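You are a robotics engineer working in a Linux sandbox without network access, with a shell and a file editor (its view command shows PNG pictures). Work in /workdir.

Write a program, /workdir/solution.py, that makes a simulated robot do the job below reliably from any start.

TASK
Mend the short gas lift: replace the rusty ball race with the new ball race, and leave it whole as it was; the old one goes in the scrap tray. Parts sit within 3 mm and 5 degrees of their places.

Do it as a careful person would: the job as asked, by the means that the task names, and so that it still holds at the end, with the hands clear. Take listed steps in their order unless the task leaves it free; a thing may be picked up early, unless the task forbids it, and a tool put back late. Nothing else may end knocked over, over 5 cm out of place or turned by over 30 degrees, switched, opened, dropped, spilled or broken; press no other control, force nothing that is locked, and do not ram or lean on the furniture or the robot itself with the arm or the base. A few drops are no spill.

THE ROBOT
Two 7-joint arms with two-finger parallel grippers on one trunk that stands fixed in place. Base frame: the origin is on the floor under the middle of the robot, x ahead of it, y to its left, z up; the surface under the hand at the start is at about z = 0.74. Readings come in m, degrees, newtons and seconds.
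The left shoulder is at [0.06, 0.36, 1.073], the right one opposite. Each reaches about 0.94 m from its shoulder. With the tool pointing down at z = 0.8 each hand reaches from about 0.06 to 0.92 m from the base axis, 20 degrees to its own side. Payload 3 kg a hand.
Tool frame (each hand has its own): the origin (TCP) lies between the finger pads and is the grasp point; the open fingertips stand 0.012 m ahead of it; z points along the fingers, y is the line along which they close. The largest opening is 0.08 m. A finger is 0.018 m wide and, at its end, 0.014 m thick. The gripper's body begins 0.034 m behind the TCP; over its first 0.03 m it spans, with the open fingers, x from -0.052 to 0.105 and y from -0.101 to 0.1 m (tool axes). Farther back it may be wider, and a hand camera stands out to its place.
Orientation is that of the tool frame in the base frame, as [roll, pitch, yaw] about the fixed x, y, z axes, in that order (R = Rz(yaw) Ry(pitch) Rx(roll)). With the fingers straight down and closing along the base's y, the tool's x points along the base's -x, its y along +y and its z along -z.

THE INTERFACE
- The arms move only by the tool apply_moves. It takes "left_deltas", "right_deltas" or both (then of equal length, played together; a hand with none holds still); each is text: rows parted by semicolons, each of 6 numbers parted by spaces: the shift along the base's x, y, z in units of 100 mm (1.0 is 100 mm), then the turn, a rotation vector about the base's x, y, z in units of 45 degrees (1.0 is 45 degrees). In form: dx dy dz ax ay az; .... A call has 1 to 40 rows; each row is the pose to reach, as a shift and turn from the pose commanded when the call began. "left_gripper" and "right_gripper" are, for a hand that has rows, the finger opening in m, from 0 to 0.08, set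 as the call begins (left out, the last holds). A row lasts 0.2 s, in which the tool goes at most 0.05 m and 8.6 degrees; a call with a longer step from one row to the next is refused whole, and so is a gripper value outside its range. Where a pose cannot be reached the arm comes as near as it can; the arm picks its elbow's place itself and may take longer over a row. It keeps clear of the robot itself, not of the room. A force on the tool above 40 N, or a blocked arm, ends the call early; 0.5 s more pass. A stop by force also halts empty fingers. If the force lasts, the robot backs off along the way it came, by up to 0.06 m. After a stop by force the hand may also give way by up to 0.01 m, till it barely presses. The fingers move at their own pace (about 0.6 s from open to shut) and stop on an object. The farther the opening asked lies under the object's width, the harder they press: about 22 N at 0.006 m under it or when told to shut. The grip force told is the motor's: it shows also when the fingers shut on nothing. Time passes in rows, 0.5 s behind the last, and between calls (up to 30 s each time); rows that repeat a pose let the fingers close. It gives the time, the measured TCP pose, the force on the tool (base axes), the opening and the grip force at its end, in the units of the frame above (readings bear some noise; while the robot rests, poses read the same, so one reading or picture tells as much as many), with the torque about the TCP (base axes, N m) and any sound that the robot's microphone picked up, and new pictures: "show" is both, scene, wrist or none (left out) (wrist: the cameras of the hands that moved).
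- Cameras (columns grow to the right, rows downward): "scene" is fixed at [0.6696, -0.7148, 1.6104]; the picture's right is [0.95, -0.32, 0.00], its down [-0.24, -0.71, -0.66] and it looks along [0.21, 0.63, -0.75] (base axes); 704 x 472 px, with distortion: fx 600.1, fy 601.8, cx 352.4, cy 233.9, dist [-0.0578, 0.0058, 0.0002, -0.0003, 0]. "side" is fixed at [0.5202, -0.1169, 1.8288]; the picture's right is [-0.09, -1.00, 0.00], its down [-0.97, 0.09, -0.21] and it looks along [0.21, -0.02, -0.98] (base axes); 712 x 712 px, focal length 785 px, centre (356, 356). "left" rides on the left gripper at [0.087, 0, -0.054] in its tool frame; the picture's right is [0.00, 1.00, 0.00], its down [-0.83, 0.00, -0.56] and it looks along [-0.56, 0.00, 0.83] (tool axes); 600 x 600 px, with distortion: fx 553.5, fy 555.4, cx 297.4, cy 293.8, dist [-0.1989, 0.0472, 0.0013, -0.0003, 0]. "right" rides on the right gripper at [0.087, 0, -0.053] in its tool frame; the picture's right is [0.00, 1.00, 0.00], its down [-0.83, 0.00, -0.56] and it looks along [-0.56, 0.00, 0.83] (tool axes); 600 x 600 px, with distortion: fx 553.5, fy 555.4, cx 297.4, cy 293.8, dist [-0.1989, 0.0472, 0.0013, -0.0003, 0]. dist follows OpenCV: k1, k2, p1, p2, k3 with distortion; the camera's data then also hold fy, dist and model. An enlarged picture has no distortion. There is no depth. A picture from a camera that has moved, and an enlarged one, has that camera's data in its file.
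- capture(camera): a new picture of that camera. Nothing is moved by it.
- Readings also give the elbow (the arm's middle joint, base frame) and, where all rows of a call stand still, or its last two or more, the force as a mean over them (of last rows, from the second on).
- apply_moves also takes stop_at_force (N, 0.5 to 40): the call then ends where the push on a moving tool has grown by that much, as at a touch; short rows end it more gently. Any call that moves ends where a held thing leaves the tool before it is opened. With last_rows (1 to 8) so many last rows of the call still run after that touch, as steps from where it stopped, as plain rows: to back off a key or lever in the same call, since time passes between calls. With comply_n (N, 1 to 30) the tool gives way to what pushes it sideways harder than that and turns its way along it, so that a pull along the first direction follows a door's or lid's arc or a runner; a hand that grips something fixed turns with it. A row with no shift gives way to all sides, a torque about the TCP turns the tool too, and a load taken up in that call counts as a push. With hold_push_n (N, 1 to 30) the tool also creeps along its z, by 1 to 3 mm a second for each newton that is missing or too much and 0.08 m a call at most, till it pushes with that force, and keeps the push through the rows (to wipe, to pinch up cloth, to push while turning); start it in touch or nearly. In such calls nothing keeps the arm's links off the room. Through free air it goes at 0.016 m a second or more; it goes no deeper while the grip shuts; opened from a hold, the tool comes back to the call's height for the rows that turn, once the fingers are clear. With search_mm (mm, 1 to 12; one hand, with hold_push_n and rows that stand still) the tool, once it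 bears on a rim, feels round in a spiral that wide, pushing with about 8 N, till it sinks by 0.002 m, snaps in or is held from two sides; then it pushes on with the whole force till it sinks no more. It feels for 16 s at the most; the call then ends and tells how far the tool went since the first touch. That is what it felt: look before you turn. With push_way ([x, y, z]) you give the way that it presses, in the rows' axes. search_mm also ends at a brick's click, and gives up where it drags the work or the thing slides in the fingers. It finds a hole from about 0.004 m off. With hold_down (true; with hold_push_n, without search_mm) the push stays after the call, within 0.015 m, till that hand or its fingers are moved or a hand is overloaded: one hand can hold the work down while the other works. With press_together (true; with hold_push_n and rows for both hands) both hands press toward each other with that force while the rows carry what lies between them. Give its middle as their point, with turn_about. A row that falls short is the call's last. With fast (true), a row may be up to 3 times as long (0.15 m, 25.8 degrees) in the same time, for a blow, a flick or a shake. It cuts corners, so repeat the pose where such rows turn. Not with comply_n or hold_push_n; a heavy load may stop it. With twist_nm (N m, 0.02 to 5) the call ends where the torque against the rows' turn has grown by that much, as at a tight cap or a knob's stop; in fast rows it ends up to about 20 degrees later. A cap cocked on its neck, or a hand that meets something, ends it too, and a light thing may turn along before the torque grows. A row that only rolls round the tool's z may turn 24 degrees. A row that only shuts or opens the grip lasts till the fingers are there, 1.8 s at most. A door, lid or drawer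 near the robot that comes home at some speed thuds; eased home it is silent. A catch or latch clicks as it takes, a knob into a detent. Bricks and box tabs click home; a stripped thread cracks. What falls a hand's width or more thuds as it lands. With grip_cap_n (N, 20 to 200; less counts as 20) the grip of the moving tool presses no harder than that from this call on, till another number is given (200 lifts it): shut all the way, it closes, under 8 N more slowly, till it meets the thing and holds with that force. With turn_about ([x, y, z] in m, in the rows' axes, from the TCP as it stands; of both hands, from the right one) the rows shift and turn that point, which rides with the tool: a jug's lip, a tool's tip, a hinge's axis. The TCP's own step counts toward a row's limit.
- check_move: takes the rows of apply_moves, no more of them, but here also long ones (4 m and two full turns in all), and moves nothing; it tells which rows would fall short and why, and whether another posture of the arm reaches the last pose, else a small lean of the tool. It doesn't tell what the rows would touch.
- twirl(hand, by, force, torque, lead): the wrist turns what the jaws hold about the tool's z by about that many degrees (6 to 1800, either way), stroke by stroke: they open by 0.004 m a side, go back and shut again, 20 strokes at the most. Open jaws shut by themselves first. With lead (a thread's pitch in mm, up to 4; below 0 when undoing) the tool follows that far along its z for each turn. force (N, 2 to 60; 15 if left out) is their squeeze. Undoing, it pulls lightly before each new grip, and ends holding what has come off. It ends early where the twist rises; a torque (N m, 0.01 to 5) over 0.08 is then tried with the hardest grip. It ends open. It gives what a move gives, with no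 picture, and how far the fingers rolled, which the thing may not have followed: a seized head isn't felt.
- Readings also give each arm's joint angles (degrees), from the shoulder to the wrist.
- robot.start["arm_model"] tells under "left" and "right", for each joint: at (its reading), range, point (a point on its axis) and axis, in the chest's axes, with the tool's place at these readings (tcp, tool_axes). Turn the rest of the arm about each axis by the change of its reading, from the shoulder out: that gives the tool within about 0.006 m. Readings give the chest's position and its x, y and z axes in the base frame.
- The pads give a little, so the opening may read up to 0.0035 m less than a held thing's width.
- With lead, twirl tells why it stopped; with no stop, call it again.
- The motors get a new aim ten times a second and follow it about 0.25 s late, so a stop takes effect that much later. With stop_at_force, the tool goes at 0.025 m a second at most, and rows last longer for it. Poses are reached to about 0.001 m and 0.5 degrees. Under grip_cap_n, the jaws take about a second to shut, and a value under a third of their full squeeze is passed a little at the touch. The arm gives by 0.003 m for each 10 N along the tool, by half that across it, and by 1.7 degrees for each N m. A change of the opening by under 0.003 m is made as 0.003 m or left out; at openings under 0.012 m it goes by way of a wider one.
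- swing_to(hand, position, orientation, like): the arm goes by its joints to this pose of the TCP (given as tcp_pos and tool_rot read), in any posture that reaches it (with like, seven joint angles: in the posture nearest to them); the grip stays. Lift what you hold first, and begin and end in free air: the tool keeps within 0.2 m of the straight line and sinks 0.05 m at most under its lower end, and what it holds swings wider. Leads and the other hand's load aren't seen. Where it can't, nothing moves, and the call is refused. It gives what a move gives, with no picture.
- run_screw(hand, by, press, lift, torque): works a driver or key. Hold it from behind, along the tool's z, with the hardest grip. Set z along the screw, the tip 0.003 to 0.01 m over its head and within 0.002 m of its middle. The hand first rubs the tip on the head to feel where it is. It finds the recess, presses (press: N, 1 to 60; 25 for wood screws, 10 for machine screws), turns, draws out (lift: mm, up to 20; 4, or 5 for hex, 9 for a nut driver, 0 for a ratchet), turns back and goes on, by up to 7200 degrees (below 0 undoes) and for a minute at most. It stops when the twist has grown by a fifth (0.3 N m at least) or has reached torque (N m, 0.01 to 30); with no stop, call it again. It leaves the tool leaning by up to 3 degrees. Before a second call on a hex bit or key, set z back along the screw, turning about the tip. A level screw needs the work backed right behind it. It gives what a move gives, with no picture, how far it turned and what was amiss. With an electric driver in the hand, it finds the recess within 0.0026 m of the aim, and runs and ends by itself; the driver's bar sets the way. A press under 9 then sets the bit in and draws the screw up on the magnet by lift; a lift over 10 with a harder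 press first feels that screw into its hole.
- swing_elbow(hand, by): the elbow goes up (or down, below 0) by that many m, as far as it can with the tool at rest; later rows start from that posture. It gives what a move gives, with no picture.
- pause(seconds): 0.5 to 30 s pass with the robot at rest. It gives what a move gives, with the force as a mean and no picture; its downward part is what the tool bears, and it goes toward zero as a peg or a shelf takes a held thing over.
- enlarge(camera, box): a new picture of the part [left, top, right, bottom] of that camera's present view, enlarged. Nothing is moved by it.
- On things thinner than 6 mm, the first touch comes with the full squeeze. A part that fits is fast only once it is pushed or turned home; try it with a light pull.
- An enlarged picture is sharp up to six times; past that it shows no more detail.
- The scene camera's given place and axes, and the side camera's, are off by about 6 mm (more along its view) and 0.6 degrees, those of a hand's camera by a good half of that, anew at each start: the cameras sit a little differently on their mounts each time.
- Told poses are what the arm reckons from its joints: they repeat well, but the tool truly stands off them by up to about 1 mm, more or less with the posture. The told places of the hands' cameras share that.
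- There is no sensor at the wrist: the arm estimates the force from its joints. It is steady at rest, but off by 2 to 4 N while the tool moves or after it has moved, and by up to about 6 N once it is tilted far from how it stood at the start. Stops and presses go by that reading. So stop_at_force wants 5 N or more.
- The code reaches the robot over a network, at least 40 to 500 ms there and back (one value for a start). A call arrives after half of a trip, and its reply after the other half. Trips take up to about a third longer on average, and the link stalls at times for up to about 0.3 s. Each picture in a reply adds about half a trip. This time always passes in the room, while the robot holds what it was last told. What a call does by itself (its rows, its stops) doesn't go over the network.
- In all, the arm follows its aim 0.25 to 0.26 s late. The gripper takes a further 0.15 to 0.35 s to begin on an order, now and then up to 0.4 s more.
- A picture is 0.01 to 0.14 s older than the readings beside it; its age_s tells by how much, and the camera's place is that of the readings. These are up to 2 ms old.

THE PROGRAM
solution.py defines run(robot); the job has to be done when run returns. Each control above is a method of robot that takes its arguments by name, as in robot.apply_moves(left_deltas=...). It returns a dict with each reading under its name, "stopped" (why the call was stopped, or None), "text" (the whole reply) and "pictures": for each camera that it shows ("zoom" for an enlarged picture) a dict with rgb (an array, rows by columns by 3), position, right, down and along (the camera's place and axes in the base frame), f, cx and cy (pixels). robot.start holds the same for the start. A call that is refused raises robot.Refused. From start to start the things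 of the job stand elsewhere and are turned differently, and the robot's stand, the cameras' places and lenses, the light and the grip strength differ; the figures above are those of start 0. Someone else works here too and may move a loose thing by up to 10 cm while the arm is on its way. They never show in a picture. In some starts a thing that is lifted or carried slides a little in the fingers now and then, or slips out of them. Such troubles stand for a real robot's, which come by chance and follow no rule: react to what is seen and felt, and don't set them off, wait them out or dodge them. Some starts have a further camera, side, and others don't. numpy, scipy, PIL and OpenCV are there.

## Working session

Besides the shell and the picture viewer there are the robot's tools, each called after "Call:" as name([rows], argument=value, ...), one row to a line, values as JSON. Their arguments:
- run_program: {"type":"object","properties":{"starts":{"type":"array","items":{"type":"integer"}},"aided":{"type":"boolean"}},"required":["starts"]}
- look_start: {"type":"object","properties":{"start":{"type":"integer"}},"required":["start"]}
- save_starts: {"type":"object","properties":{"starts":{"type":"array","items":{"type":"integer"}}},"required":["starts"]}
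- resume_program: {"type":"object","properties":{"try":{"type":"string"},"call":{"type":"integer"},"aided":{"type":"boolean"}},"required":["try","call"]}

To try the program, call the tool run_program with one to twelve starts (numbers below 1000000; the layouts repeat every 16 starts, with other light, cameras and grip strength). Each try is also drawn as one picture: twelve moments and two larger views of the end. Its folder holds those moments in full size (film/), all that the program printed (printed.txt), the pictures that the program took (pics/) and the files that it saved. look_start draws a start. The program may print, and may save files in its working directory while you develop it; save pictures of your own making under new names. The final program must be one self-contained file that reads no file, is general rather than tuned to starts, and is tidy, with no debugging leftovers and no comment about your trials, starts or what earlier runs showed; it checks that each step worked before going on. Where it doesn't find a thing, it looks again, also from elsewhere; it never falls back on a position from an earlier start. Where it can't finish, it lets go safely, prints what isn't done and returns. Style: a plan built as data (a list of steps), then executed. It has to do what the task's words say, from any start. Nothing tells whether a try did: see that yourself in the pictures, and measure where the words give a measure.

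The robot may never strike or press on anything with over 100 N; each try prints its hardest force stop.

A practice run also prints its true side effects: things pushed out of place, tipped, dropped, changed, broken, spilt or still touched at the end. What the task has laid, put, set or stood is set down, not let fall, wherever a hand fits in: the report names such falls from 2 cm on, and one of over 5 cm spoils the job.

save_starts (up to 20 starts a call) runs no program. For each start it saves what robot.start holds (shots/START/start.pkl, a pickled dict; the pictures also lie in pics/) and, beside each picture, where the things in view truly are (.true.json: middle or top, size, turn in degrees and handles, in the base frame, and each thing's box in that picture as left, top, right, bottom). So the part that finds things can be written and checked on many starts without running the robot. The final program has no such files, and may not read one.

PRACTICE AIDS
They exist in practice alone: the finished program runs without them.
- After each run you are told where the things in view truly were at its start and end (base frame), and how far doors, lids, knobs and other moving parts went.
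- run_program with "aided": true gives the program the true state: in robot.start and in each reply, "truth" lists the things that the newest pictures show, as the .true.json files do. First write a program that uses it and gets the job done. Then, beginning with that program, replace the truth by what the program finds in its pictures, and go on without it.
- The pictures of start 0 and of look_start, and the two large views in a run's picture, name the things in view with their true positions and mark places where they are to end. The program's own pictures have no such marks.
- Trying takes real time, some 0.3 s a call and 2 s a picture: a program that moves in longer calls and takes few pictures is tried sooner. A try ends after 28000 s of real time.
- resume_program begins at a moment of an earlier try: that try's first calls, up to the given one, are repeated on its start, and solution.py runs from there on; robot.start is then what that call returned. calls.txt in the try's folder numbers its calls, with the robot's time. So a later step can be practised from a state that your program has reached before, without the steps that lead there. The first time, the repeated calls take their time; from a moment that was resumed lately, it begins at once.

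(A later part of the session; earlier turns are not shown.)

```bash
cd /workdir && wc -l core.py && sed -n 1,520p core.py
```

```text
1172 core.py
"""Mend the short gas lift: exchange its rusty ball race for the new one and build it up again.

PLAN, at the end of the file, lists the steps. Most of them bring one part to one place: find the part
with a hand camera, choose a grasp that keeps the whole arm clear, carry it, set it down by touch and
look whether it is there. If it is not, the part is searched for and the step starts over.

Lengths are metres, angles degrees. A pose is (x, y, z, yaw, tilt, roll); with all angles zero the
fingers point down, and a positive tilt points them away from the hand's camera.
"""
from contextlib import contextmanager
from dataclasses import dataclass, field

import cv2
import numpy as np
from scipy import ndimage
from scipy.spatial import cKDTree
from scipy.spatial.transform import Rotation

UP = np.array([0.0, 0.0, 1.0])
DOWN = np.diag([-1.0, 1.0, -1.0])


class Setback(Exception):
    """Something did not go as meant; the step starts over."""


class Stuck(Exception):
    """The step cannot be done."""


def unit(v):
    return v / np.maximum(np.linalg.norm(v, axis=-1, keepdims=True), 1e-12)


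def dot(a, b):
    return (a * b).sum(-1, keepdims=True)


def wrap(angle, period=360):
    return (angle + period / 2) % period - period / 2


def level(yaw):
    """The horizontal direction with this yaw."""
    return np.array([np.cos(np.radians(yaw)), np.sin(np.radians(yaw)), 0.0])


def bearing(v):
    return np.degrees(np.arctan2(v[1], v[0]))


def apart(a, b):
    """Horizontal distance."""
    return np.linalg.norm(a[..., :2] - b[..., :2], axis=-1)


def frames(poses):
    return Rotation.from_euler("ZYX", poses[..., 3:] * [1, -1, 1], degrees=True).as_matrix() @ DOWN


def raised(poses, by):
    return poses + np.multiply.outer(by, [0, 0, 1, 0, 0, 0])


def alike(a, b):
    """Whether two poses differ by no more than a small correction."""
    return np.linalg.norm(a[:3] - b[:3]) < 0.008 and np.abs(wrap(a[3:] - b[3:])).max() < 6


# ---------------------------------------------------------------- pictures

CELL = 0.002
GRID = np.stack(np.meshgrid(np.arange(0.4, 1.1, CELL), np.arange(-0.9, 0.9, CELL), indexing="ij"), -1)
SMOOTH, SHARP = 0.013, 0.035    # limits for the change of log brightness per pixel
GOOD_MATCH = 0.45
COLOUR_WEIGHTS = np.array([1.0, 1.0, 0.35])


def inland(area):
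    """How far each cell of the grid lies inside an area."""
    return ndimage.distance_transform_edt(area) * CELL


class View:
    """A picture together with the camera that took it."""

    def __init__(self, picture, shift=0.0, white=0.0):
        self.rgb = np.ascontiguousarray(picture["rgb"]).astype(np.float32)
        self.eye = np.array(picture["position"], float) + shift
        self.axes = np.array([picture[k] for k in ("right", "down", "along")], float)
        self.focal = np.array([picture["f"], picture.get("fy", picture["f"])], float)
        self.centre = np.array([picture["cx"], picture["cy"]], float)
        self.dist = np.array(picture.get("dist", np.zeros(5)), float)
        self.white = white
        self.fields = {}

    def pixels(self, points):
        local = (points - self.eye) @ self.axes.T
        flat = local[..., :2] / np.maximum(local[..., 2:], 1e-3)
        if self.dist.any():
            k1, k2, p1, p2, k3 = self.dist
            x, y = flat[..., :1], flat[..., 1:]
            r2 = np.minimum(x * x + y * y, 1.2)
            flat = flat * (1 + r2 * (k1 + r2 * (k2 + r2 * k3)) + 2 * (p1 * y + p2 * x)) + r2 * [p2, p1]
        return flat * self.focal + self.centre

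    def overhead(self, image, z, grid=GRID):
        """A map of the picture, as it lies on the level z."""
        at = self.pixels(np.dstack([grid, np.full(grid.shape[:2], z)]))
        return cv2.remap(image.astype(np.float32), np.clip(at, -9, 9999).astype(np.float32), None, cv2.INTER_LINEAR)

    def colours(self):
        """Redness, blueness and brightness of each pixel, as log ratios to the table's."""
        r, g, b = np.moveaxis(np.log(cv2.GaussianBlur(self.rgb, (0, 0), 1.5) + 8), 2, 0)
        return np.dstack([r - g, b - g, (r + g + b) / 3]) - self.white

    def likeness(self, colour):
        return np.exp(-(((self.colours() - colour) * COLOUR_WEIGHTS / 0.28) ** 2).sum(2))

    def roughness(self):
        image = cv2.GaussianBlur(np.log(self.rgb + 20), (0, 0), 1.2)
        return np.sqrt(sum(cv2.Sobel(image, cv2.CV_32F, k, 1 - k) ** 2 for k in (0, 1)).mean(2)) / 8

    def silhouette(self, shape, middle, axis):
        points = shape.outline(self.eye, middle[None], axis[None])[0][0]
        hull = cv2.convexHull(np.clip(self.pixels(points), -9999, 9999).astype(np.int32))
        return cv2.fillConvexPoly(np.zeros(self.rgb.shape[:2], np.uint8), hull, 1) > 0

    def edges(self, blur):
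        """Thin edges as doubled-angle vectors, spread over blur pixels."""
        if not self.fields:
            image = cv2.GaussianBlur(np.sqrt(self.rgb + 4), (0, 0), 1.1)
            gx, gy = (cv2.Sobel(image, cv2.CV_32F, k, 1 - k) for k in (1, 0))
            way = np.dstack([(gx * gx - gy * gy).sum(2), 2 * (gx * gy).sum(2)])
            power = np.linalg.norm(way, axis=2)
            angle = np.arctan2(way[..., 1], way[..., 0]) / 2
            rows, columns = np.indices(power.shape, dtype=np.float32)
            ridge = np.ones(power.shape, bool)
            for sign in (-1, 1):
                beside = cv2.remap(power, columns + sign * np.cos(angle), rows + sign * np.sin(angle), cv2.INTER_LINEAR)
                ridge &= power >= beside
            self.fields[0] = way * (ridge / (power + 15 * np.median(power) + 1e-3))[..., None]
        if blur not in self.fields:
            self.fields[blur] = cv2.GaussianBlur(self.fields[0], (0, 0), blur) * blur * 2.5
        return self.fields[blur]

    def match(self, points, tangents, weights, blur):
        """How well each outline lies on the picture's edges, from about 0 to 1."""
        at = self.pixels(points)
        u, v = np.moveaxis(unit(self.pixels(points + 1e-4 * tangents) - at), 2, 0)
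        found = cv2.remap(self.edges(blur), at.astype(np.float32), None, cv2.INTER_LINEAR)
        along = found[..., 0] * (v * v - u * u) - 2 * found[..., 1] * u * v
        return (np.minimum(along, 1.0) * weights).sum(1) / np.maximum(weights.sum(1), 1e-9)


def best_fit(view, outline, start, spread, tries=1200):
    """Search the parameters of outline() within start +- spread, coarse to fine; returns them and their match."""
    random = np.random.default_rng(0)
    start, spread = np.array(start, float), np.array(spread, float)
    points, _, weights = outline(np.vstack([start, start + 0.01 * np.diag(spread)]))
    at = view.pixels(points[:, weights[0] > 0])
    motion = (100 * (at[1:] - at[0])).reshape(len(start), -1)
    pull = motion @ motion.T / (2 * at.shape[1])
    spans = np.sqrt(np.abs(np.linalg.eigvalsh(pull)))
    ladder = [b for b in (16, 10, 6, 4) if np.maximum(2.4 * spans / b, 1).prod() > tries] + [2.5, 1.6]
    crowd = random.uniform(-1, 1, (tries, len(start)))
    for blur, step in [(b, b) for b in ladder for _ in range(2)] + [(1.2, s) for s in (1.2, 0.8, 0.5, 0.3, 0.2, 0.1)]:
        batches = np.array_split(crowd, len(crowd) // 400 + 1)
        score = np.concatenate([view.match(*outline(start + batch * spread), blur) for batch in batches])
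        keep, rest = [], crowd[np.argsort(-score)]
        while len(rest) and len(keep) < 16:
            keep.append(rest[0])
            rest = rest[(((rest - rest[0]) @ pull) * (rest - rest[0])).sum(1) > (0.7 * step) ** 2]
        scatter = np.linalg.cholesky(np.linalg.inv(pull / (0.45 * step) ** 2 + 9 * np.eye(len(start))))
        parents = np.vstack([np.repeat(keep, 14, 0), np.repeat(keep[:2], 30, 0)])
        crowd = np.clip(np.vstack([keep, parents + random.normal(size=parents.shape) @ scatter.T]), -1.3, 1.3)
    return start + keep[0] * spread, float(score.max())


class Shape:
    """A body of revolution; its profile (radius, height in mm) runs outward over the top, down and back in."""

    def __init__(self, profile, bore=0.0):
        profile = np.array(profile, float) / 1000
        self.bore = bore / 1000
        self.radius, self.height = profile[:, 0].max(), np.ptp(profile[:, 1])
        sides = unit(np.diff(profile, axis=0))
        normals = np.c_[-sides[:, 1], sides[:, 0]]
        rows = []
        for k, (r, z) in enumerate(profile[1:-1]):
            count = int(np.clip(r * 3000, 16, 44))
            for angle in (np.arange(count) + 0.5) * 2 * np.pi / count:
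                rows.append([r, z, np.cos(angle), np.sin(angle), *normals[k], *normals[k + 1]])
        self.rims = np.array(rows).T
        wall = profile[profile[:, 0] == self.radius, 1]
        self.wall = np.linspace(wall.min(), wall.max(), int(np.clip(np.ptp(wall) * 600, 3, 14)) + 2)[1:-1]

    def depth(self, axis):
        """How far its lowest point lies under its middle."""
        upright = np.minimum(np.abs(axis[..., 2]), 1)
        return self.height / 2 * upright + self.radius * np.sqrt(1 - upright ** 2)

    def outline(self, eye, middles, axes):
        """Points, tangents and visibility of the edges, for many poses at once."""
        high = dot(eye - middles, axes)
        toward = eye - middles - high * axes + 1e-9
        far = np.linalg.norm(toward, axis=1, keepdims=True)
        turns = np.stack([toward / far, np.cross(axes, toward / far), axes], 1)
        r, z, c, s, nr1, nz1, nr2, nz2 = self.rims
        out, rise = far * c - r, high - z
        seen = (nr1 * out + nz1 * rise > 0) | (nr2 * out + nz2 * rise > 0)
        sunk = np.maximum((np.sign(high) * (self.height / 2 - 0.001) - z) / rise, 0)
        through = np.hypot(r * c + sunk * (far - r * c), r * s * (1 - sunk)) < self.bore + 1e-4
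        points, tangents = [np.c_[r * c, r * s, z] @ turns], [np.c_[-s, c, 0 * z] @ turns]
        weights = [seen & ((r > self.bore + 0.002) | (sunk == 0) | through)]
        graze = np.minimum(self.radius / far, 1)
        for sign in (-1, 1):
            foot = self.radius * (graze * turns[:, 0] + sign * np.sqrt(1 - graze ** 2) * turns[:, 1])
            points.append(foot[:, None] + self.wall[:, None] * axes[:, None])
            tangents.append(np.repeat(axes[:, None], len(self.wall), 1))
            weights.append(np.repeat(graze < 0.6, len(self.wall), 1))
        return np.hstack(points) + middles[:, None], np.hstack(tangents), np.hstack(weights).astype(float)


@dataclass
class Sighting:
    middle: np.ndarray
    axis: np.ndarray
    match: float


def locate(view, shape, middle, axis, shift, lean=0.0):
    """Fit a shape near a guess. It is taken to lean away from the guess only where that matches clearly better."""
    side = unit(np.cross(axis, [0.3, 0.9, 0.1]))
    sides = np.array([side, np.cross(axis, side)])

    def pose(p):
        return p[..., :3], unit(axis + p[..., 3:] @ sides)

    best = None
    for slope in sorted({0.0, lean}):
        spread = [*np.broadcast_to(shift, 3), slope, slope]
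        found, match = best_fit(view, lambda p: shape.outline(view.eye, *pose(p)), [*middle, 0, 0], spread)
        if best is None or match > best.match + 0.03:
            best = Sighting(*pose(found), match)
    return best


def strokes(lines):
    """Points and tangents along straight edges, each given by its two ends."""
    starts, ways = lines[:, :1], lines[:, 1:] - lines[:, :1]
    points = starts + np.linspace(0.15, 0.85, 9)[:, None] * ways
    return points.reshape(-1, 3), np.repeat(unit(ways[:, 0]), 9, 0)


def fit_edges(view, lines, shift, turn=0.0):
    """Shift straight edges, and turn them about the vertical, onto the picture; returns shift, turn and match."""
    points, tangents = strokes(lines)
    middle = points.mean(0)

    def outline(p):
        turns = Rotation.from_euler("z", -p[:, 3:], degrees=True).as_matrix()
        return (points - middle) @ turns + middle + p[:, None, :3], tangents @ turns, np.ones((len(p), len(points)))

    found, match = best_fit(view, outline, np.zeros(4), [*shift, turn])
    return found[:3], found[3], match


# ---------------------------------------------------------------- the things of the job

def ring(radius, height, edge=0.52, bore=5.35, mouth=0.8):
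    h = height / 2
    half = [(bore, h - mouth), (bore + mouth, h), (radius - edge, h), (radius, h - edge)]
    lower = [(r, -z) for r, z in half[::-1]]
    return Shape([lower[-1], *half, *lower, half[0]], bore)


WASHER, RACE = ring(13.6, 7.08), ring(12.8, 6.92)
CAP = Shape([(0, 7.5), (9.5, 7.5), (11, 6), (11, 3.5), (11, -7.2), (10.7, -7.5), (6, -7.5), (5.2, -6.7), (5.2, 3)], 5.2)
TUBE = Shape([(5.7, 48.5), (5.7, 51.5), (6.9, 52.7), (24.65, 52.7), (24.95, 52.4), (24.95, -52.2), (24.5, -52.7),
              (22, -52.7), (22, 48.5)], 5.8)
ROD_TIP = Shape([(0, 0), (3.4, 0), (5, -1.6), (5, -10)])
ROD_HEIGHT, PLATE_HEIGHT, COLUMN_RADIUS = 0.183, 0.012, 0.016
TRAY_HALF, TRAY_HEIGHT, TRAY_FLOOR = np.array([0.054, 0.0415]), 0.026, 0.004
COLOURS = {"red": (0.9, -0.1, -0.55), "blue": (-0.25, 0.33, -0.55), "green": (-0.55, -0.45, -0.45),
           "rust": (0.38, -0.3, -0.15), "steel": (0.04, -0.06, -0.3), "black": (0.05, -0.05, -1.2)}


@dataclass(eq=False)
class Part:
    shape: Shape
    colour: str
    seat: float                 # height of its middle over the table when it sits on the rod
    neck: float = 0.0           # how far from its middle, along its axis, the fingers take it
    reversible: bool = False    # both faces are alike
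    middle: np.ndarray = None
    axis: np.ndarray = field(default_factory=UP.copy)
    lost: bool = True           # if so, middle is only where it was last known to be
    bays: list = None           # good places on the table for it, the best first
    shunned: list = field(default_factory=list)
    sure = True

    def distance(self, points):
        """From the part, or from the space under it."""
        off = np.maximum(points - self.middle, [-np.inf, -np.inf, 0])
        along = dot(off, self.axis)
        beside = np.linalg.norm(off - along * self.axis, axis=-1) - self.shape.radius
        return np.hypot(np.maximum(np.abs(along[..., 0]) - self.shape.height / 2, 0), np.maximum(beside, 0))

    def spine(self):
        """Distances along its axis at which balls of its radius make up the part."""
        return np.linspace(-1, 1, 3) * max(self.shape.height / 2 - self.shape.radius / 2, 0)

    def seen_at(self, sighting):
        flip = self.reversible and sighting.axis[2] < 0
        self.middle, self.axis, self.lost = sighting.middle, -sighting.axis if flip else sighting.axis, False

    @contextmanager
    def trying(self, hand, grasp):
        """Remember a grasp that ends in a setback, so that another one is preferred next time."""
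        try:
            yield
        except Setback:
            self.shunned.append((hand.side, grasp))
            raise

    def confirms(self, view, sighting):
        """Whether a fitted outline is good and has this part's colour inside."""
        inside = view.silhouette(self.shape, sighting.middle, sighting.axis)
        if sighting.match < GOOD_MATCH or not inside.any():
            return False
        colour = np.median(view.colours()[inside], 0)
        off = {name: np.linalg.norm((colour - c) * COLOUR_WEIGHTS) for name, c in COLOURS.items()}
        return off[self.colour] < min(off.values()) + 0.08


def make_parts():
    return {"cap": Part(CAP, "red", 0.1805),
            "top washer": Part(WASHER, "steel", 0.1685, reversible=True),
            "tube": Part(TUBE, "black", 0.112, neck=0.045),
            "upper washer": Part(WASHER, "steel", 0.1575, reversible=True),
            "rusty race": Part(RACE, "rust", 0.150, reversible=True),
            "new race": Part(RACE, "green", 0.150, reversible=True)}


class Obstacle:
    """Round posts that stand on the table. One that is not sure is avoided only where that is easy."""

    def __init__(self, points, radius, top, sure=True):
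        self.tree = cKDTree(np.atleast_2d(points)[:, :2])
        self.radius, self.top, self.sure = radius, top, sure

    def distance(self, points):
        beside = self.tree.query(points[..., :2], distance_upper_bound=0.15)[0] - self.radius
        return np.hypot(np.clip(beside, 0, 1), np.maximum(points[..., 2] - self.top, 0))


# ---------------------------------------------------------------- a hand and its arm

PAD = np.array([[8.64, 9.47, 9.6], [6.85, 0.99, 10.78], [8.77, 9.38, -5.85], [12.95, 8.0, -6.22], [-8.13, 7.97, -6.22],
                [-9.0, 0.08, -5.55], [-8.79, -0.08, 1.2]])[[[0, 1], [0, 2], [3, 4], [4, 5], [5, 6]]] / 1000
FINGER = np.array([*[(x, y, 0.009, 0.003) for x in (-0.006, 0, 0.006) for y in (-0.002, 0.004, 0.011)],
                   (0, 0.009, -0.004, 0.011), (0, 0.016, -0.022, 0.014)])
GRIPPER = np.array([*[(0, y, -0.064, 0.031) for y in (-0.072, -0.036, 0, 0.036, 0.072)],
                    (0, -0.086, -0.048, 0.016), (0, 0.086, -0.048, 0.016), (-0.034, 0, -0.062, 0.022),
                    (0.093, 0, -0.064, 0.02), (0.06, 0, -0.085, 0.018), (0, 0, -0.125, 0.05), (0, 0, -0.2, 0.06)])
FOREARM = np.array([*[(back, 0, 0.062) for back in (0, 0.06, 0.12, 0.18, 0.25)],
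                    *[(back, 0.07, 0.058) for back in (0, 0.06, 0.12)]])
FINGERS = 2 * len(FINGER)
UPPER_ARM, LOWER_ARM, FLANGE, WRIST_OFFSET, ELBOW_OFFSET = 0.3266, 0.3928, 0.207, 0.088, 0.0825
FULL_REACH = 0.712    # from the shoulder to the wrist
BRISK, CARRYING, GENTLE = (0.035, 0.03), (0.012, 0.02), (0.004, 0.004)    # steps across and upward per row


def fingertip_depth(poses):
    """How far the lowest corner of the fingertips lies under the TCP."""
    tilts = np.radians(poses[..., 4])
    return 0.012 * np.cos(tilts) + 0.0075 * np.abs(np.sin(tilts))


class Hand:
    def __init__(self, robot, side, sounds):
        self.robot, self.side, self.sounds = robot, side, sounds
        self.sign = 1 if side == "left" else -1
        self.shoulder = np.add(robot.start["chest position"], robot.start["arm_model"][side]["point"][0])
        self.rest = np.array([0.45, 0.38 * self.sign, 1.15, 0, 0, 0])
        self.load = self.hold = self.white = None    # the part held, its sighting in the tool frame, the table's colour
        self.read(robot.start)
        self.lens = View(robot.start["pictures"][side])
        self.lens.eye, self.lens.axes = (self.lens.eye - self.pose[:3]) @ self.frame, self.lens.axes @ self.frame
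        self.camera_shift, self.camera_match = np.zeros(3), 0.0

    def unwound(self, yaw, point):
        """The same yaw, counted within the range of the last joint."""
        middle = bearing(point - self.shoulder) - 45 * self.sign
        return middle + wrap(yaw - middle)

    def read(self, reply):
        position = np.array(reply[self.side + "_tcp_pos"], float)
        self.frame = Rotation.from_euler("xyz", reply[self.side + "_tool_rot"], degrees=True).as_matrix()
        yaw, pitch, roll = Rotation.from_matrix(self.frame @ DOWN).as_euler("ZYX", degrees=True)
        self.pose = np.r_[position, self.unwound(yaw, position), -pitch, roll]
        self.force = np.array(reply[self.side + "_contact_force"], float)
        self.opening = float(reply[self.side + "_grip_width"])
        self.stopped = reply.get("stopped")
        self.sounds.append(str(reply.get("heard", "")))
        if self.load and self.opening < self.load.shape.radius:
            self.load.middle, self.load.lost, self.load = position, True, None
            raise Setback("the part slipped out of the fingers")

    def send(self, rows, opening=None, touch=None):
        order = {self.side + "_deltas": "; ".join(" ".join(f"{v:.5f}" for v in row) for row in rows)}
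        if opening is not None:
            order[self.side + "_gripper"] = float(np.clip(opening, 0, 0.08))
        if touch:
            order["stop_at_force"] = touch
        self.read(self.robot.apply_moves(**order))

    def follow(self, *legs, pace=BRISK, opening=None, touch=None):
        """Move along legs, each a pose or a line of poses. With touch (N), stop there and tell whether it came."""
        poses = [self.pose]
        for leg in legs:
            line = np.vstack([poses[-1], leg])
            step = np.abs(np.diff(line, axis=0))
            needs = np.max([np.hypot(step[:, 0], step[:, 1]) / pace[0], step[:, 2] / pace[1], step[:, 3:].sum(1) / 7], 0)
            clock = np.r_[0, np.cumsum(needs + 1e-9)]
            times = np.linspace(0, clock[-1], int(np.ceil(clock[-1])) + 1)[1:]
            poses += list(np.transpose([np.interp(times, clock, column) for column in line.T]))
        for first in range(1, len(poses), 40):
            some = np.array(poses[first:first + 40])
            turns = Rotation.from_matrix(frames(some) @ self.frame.T).as_rotvec(degrees=True)
            self.send(np.c_[(some[:, :3] - self.pose[:3]) * 10, turns / 45], opening, touch)
            if self.stopped and touch:
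                return True
            if self.stopped or not alike(self.pose, some[-1]):
                raise Setback("the arm did not get where it was sent")
        return False

    def nudge(self, rise):
        """Shift the arm's aim up or down, whatever it bears on."""
        count = int(np.ceil(abs(rise) / 0.01))
        self.send([[0, 0, 10 * rise * (k + 1) / count, 0, 0, 0] for k in range(count)])

    def grip(self, opening):
        self.send(np.zeros((1, 6)), opening)
        if abs(self.opening - opening) > 0.003:
            self.send(np.zeros((2, 6)))

    def look(self, target=None, half=0.045):
        """The hand camera's whole picture, or an enlarged one of the space round a target."""
        if target is None:
            picture = self.robot.capture(camera=self.side)["pictures"][self.side]
        else:
            local = (target - self.pose[:3]) @ self.frame - self.camera_shift
            width = len(self.lens.rgb)
            size = int(np.clip(self.lens.focal[0] * half / np.linalg.norm(local - self.lens.eye), 50, width // 2))
            u, v = (int(k) for k in np.clip(self.lens.pixels(local), size, width - size))
            picture = self.robot.enlarge(camera=self.side, box=[u - size, v - size, u + size, v + size])["pictures"]["zoom"]
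        if self.white is None:
            self.white = np.median(View(picture).colours()[:400], (0, 1))
        return View(picture, self.frame @ self.camera_shift, self.white)

    def calibrate(self):
        """Find where the camera really sits, from the outline of the finger pads in its picture."""
        self.grip(0.04)
        pad = PAD + [0, self.opening / 2, 0]
        lines = np.vstack([pad, pad * [1, -1, 1]]) @ self.frame.T + self.pose[:3]
        shift, _, match = fit_edges(self.look(self.pose[:3], 0.038), lines, [0.011] * 3)
        if match > max(self.camera_match, GOOD_MATCH):
            self.camera_shift, self.camera_match = self.camera_shift - shift @ self.frame, match

    def posture(self, poses):
        """The wrist, the forearm's two axes and a cost that grows toward the limits of the arm, for many poses."""
        x, y, z = np.moveaxis(frames(poses), 2, 0)
        hub = poses[:, :3] - FLANGE * z
        back = unit(self.shoulder - hub)
        for _ in range(3):
            offset = unit(back - dot(back, z) * z)
            wrist = hub + WRIST_OFFSET * offset
            reach = np.linalg.norm(wrist - self.shoulder, axis=1, keepdims=True)
            along = (UPPER_ARM ** 2 - LOWER_ARM ** 2 + reach ** 2) / (2 * reach)
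            out = (wrist - self.shoulder) / reach
            rise = np.sqrt(np.maximum(UPPER_ARM ** 2 - along ** 2, 0)) + ELBOW_OFFSET
            back = unit(self.shoulder + along * out + rise * unit(UP - dot(UP, out) * out) - wrist)
        twist = np.degrees(np.arctan2(dot(offset, y), dot(offset, x)))
        cost = (np.maximum(reach - 0.67, 0) / 0.02) ** 2 + np.abs(twist) / 60
        cost[(reach > FULL_REACH) | (np.abs(wrap(twist + 45 * self.sign)) > 150) | (dot(back, z) < -0.9)] = np.inf
        return wrist, back, -self.sign * np.cross(z, offset), cost[:, 0]

    def balls(self, poses, opening):
        """Centres and radii of balls that make up the fingers (first), the gripper and the forearm."""
        finger = FINGER + [0, opening / 2, 0, 0]
        tool = np.vstack([finger, finger * [1, -1, 1, 1], GRIPPER])
        wrist, back, inward, _ = self.posture(poses)
        centres = np.hstack([poses[:, None, :3] + tool[:, :3] @ frames(poses).transpose(0, 2, 1),
                             wrist[:, None] + FOREARM[:, :1] * back[:, None] + FOREARM[:, 1:2] * inward[:, None]])
        return centres, np.r_[tool[:, 3], FOREARM[:, 2]]


# ---------------------------------------------------------------- the bench

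WORK_AREA = 0.38    # radius round the lift


class Bench:
    """What is known of the work area, and the choice of poses and ways in it."""

    def __init__(self, hands):
        self.hands = hands
        self.parts = make_parts()
        self.table = 0.74
        self.lift = None        # foot of the rod's axis, on the table
        self.tray = None        # (x, y, yaw)
        self.top = self.bare = self.foreign = self.others = None
        self.taken_spots = []

    def map_table(self, views):
        """Mark the table's top, where it is bare, and the things on it that reach beyond the work area."""
        self.bare = np.zeros(GRID.shape[:2], bool)
        for view in views:
```

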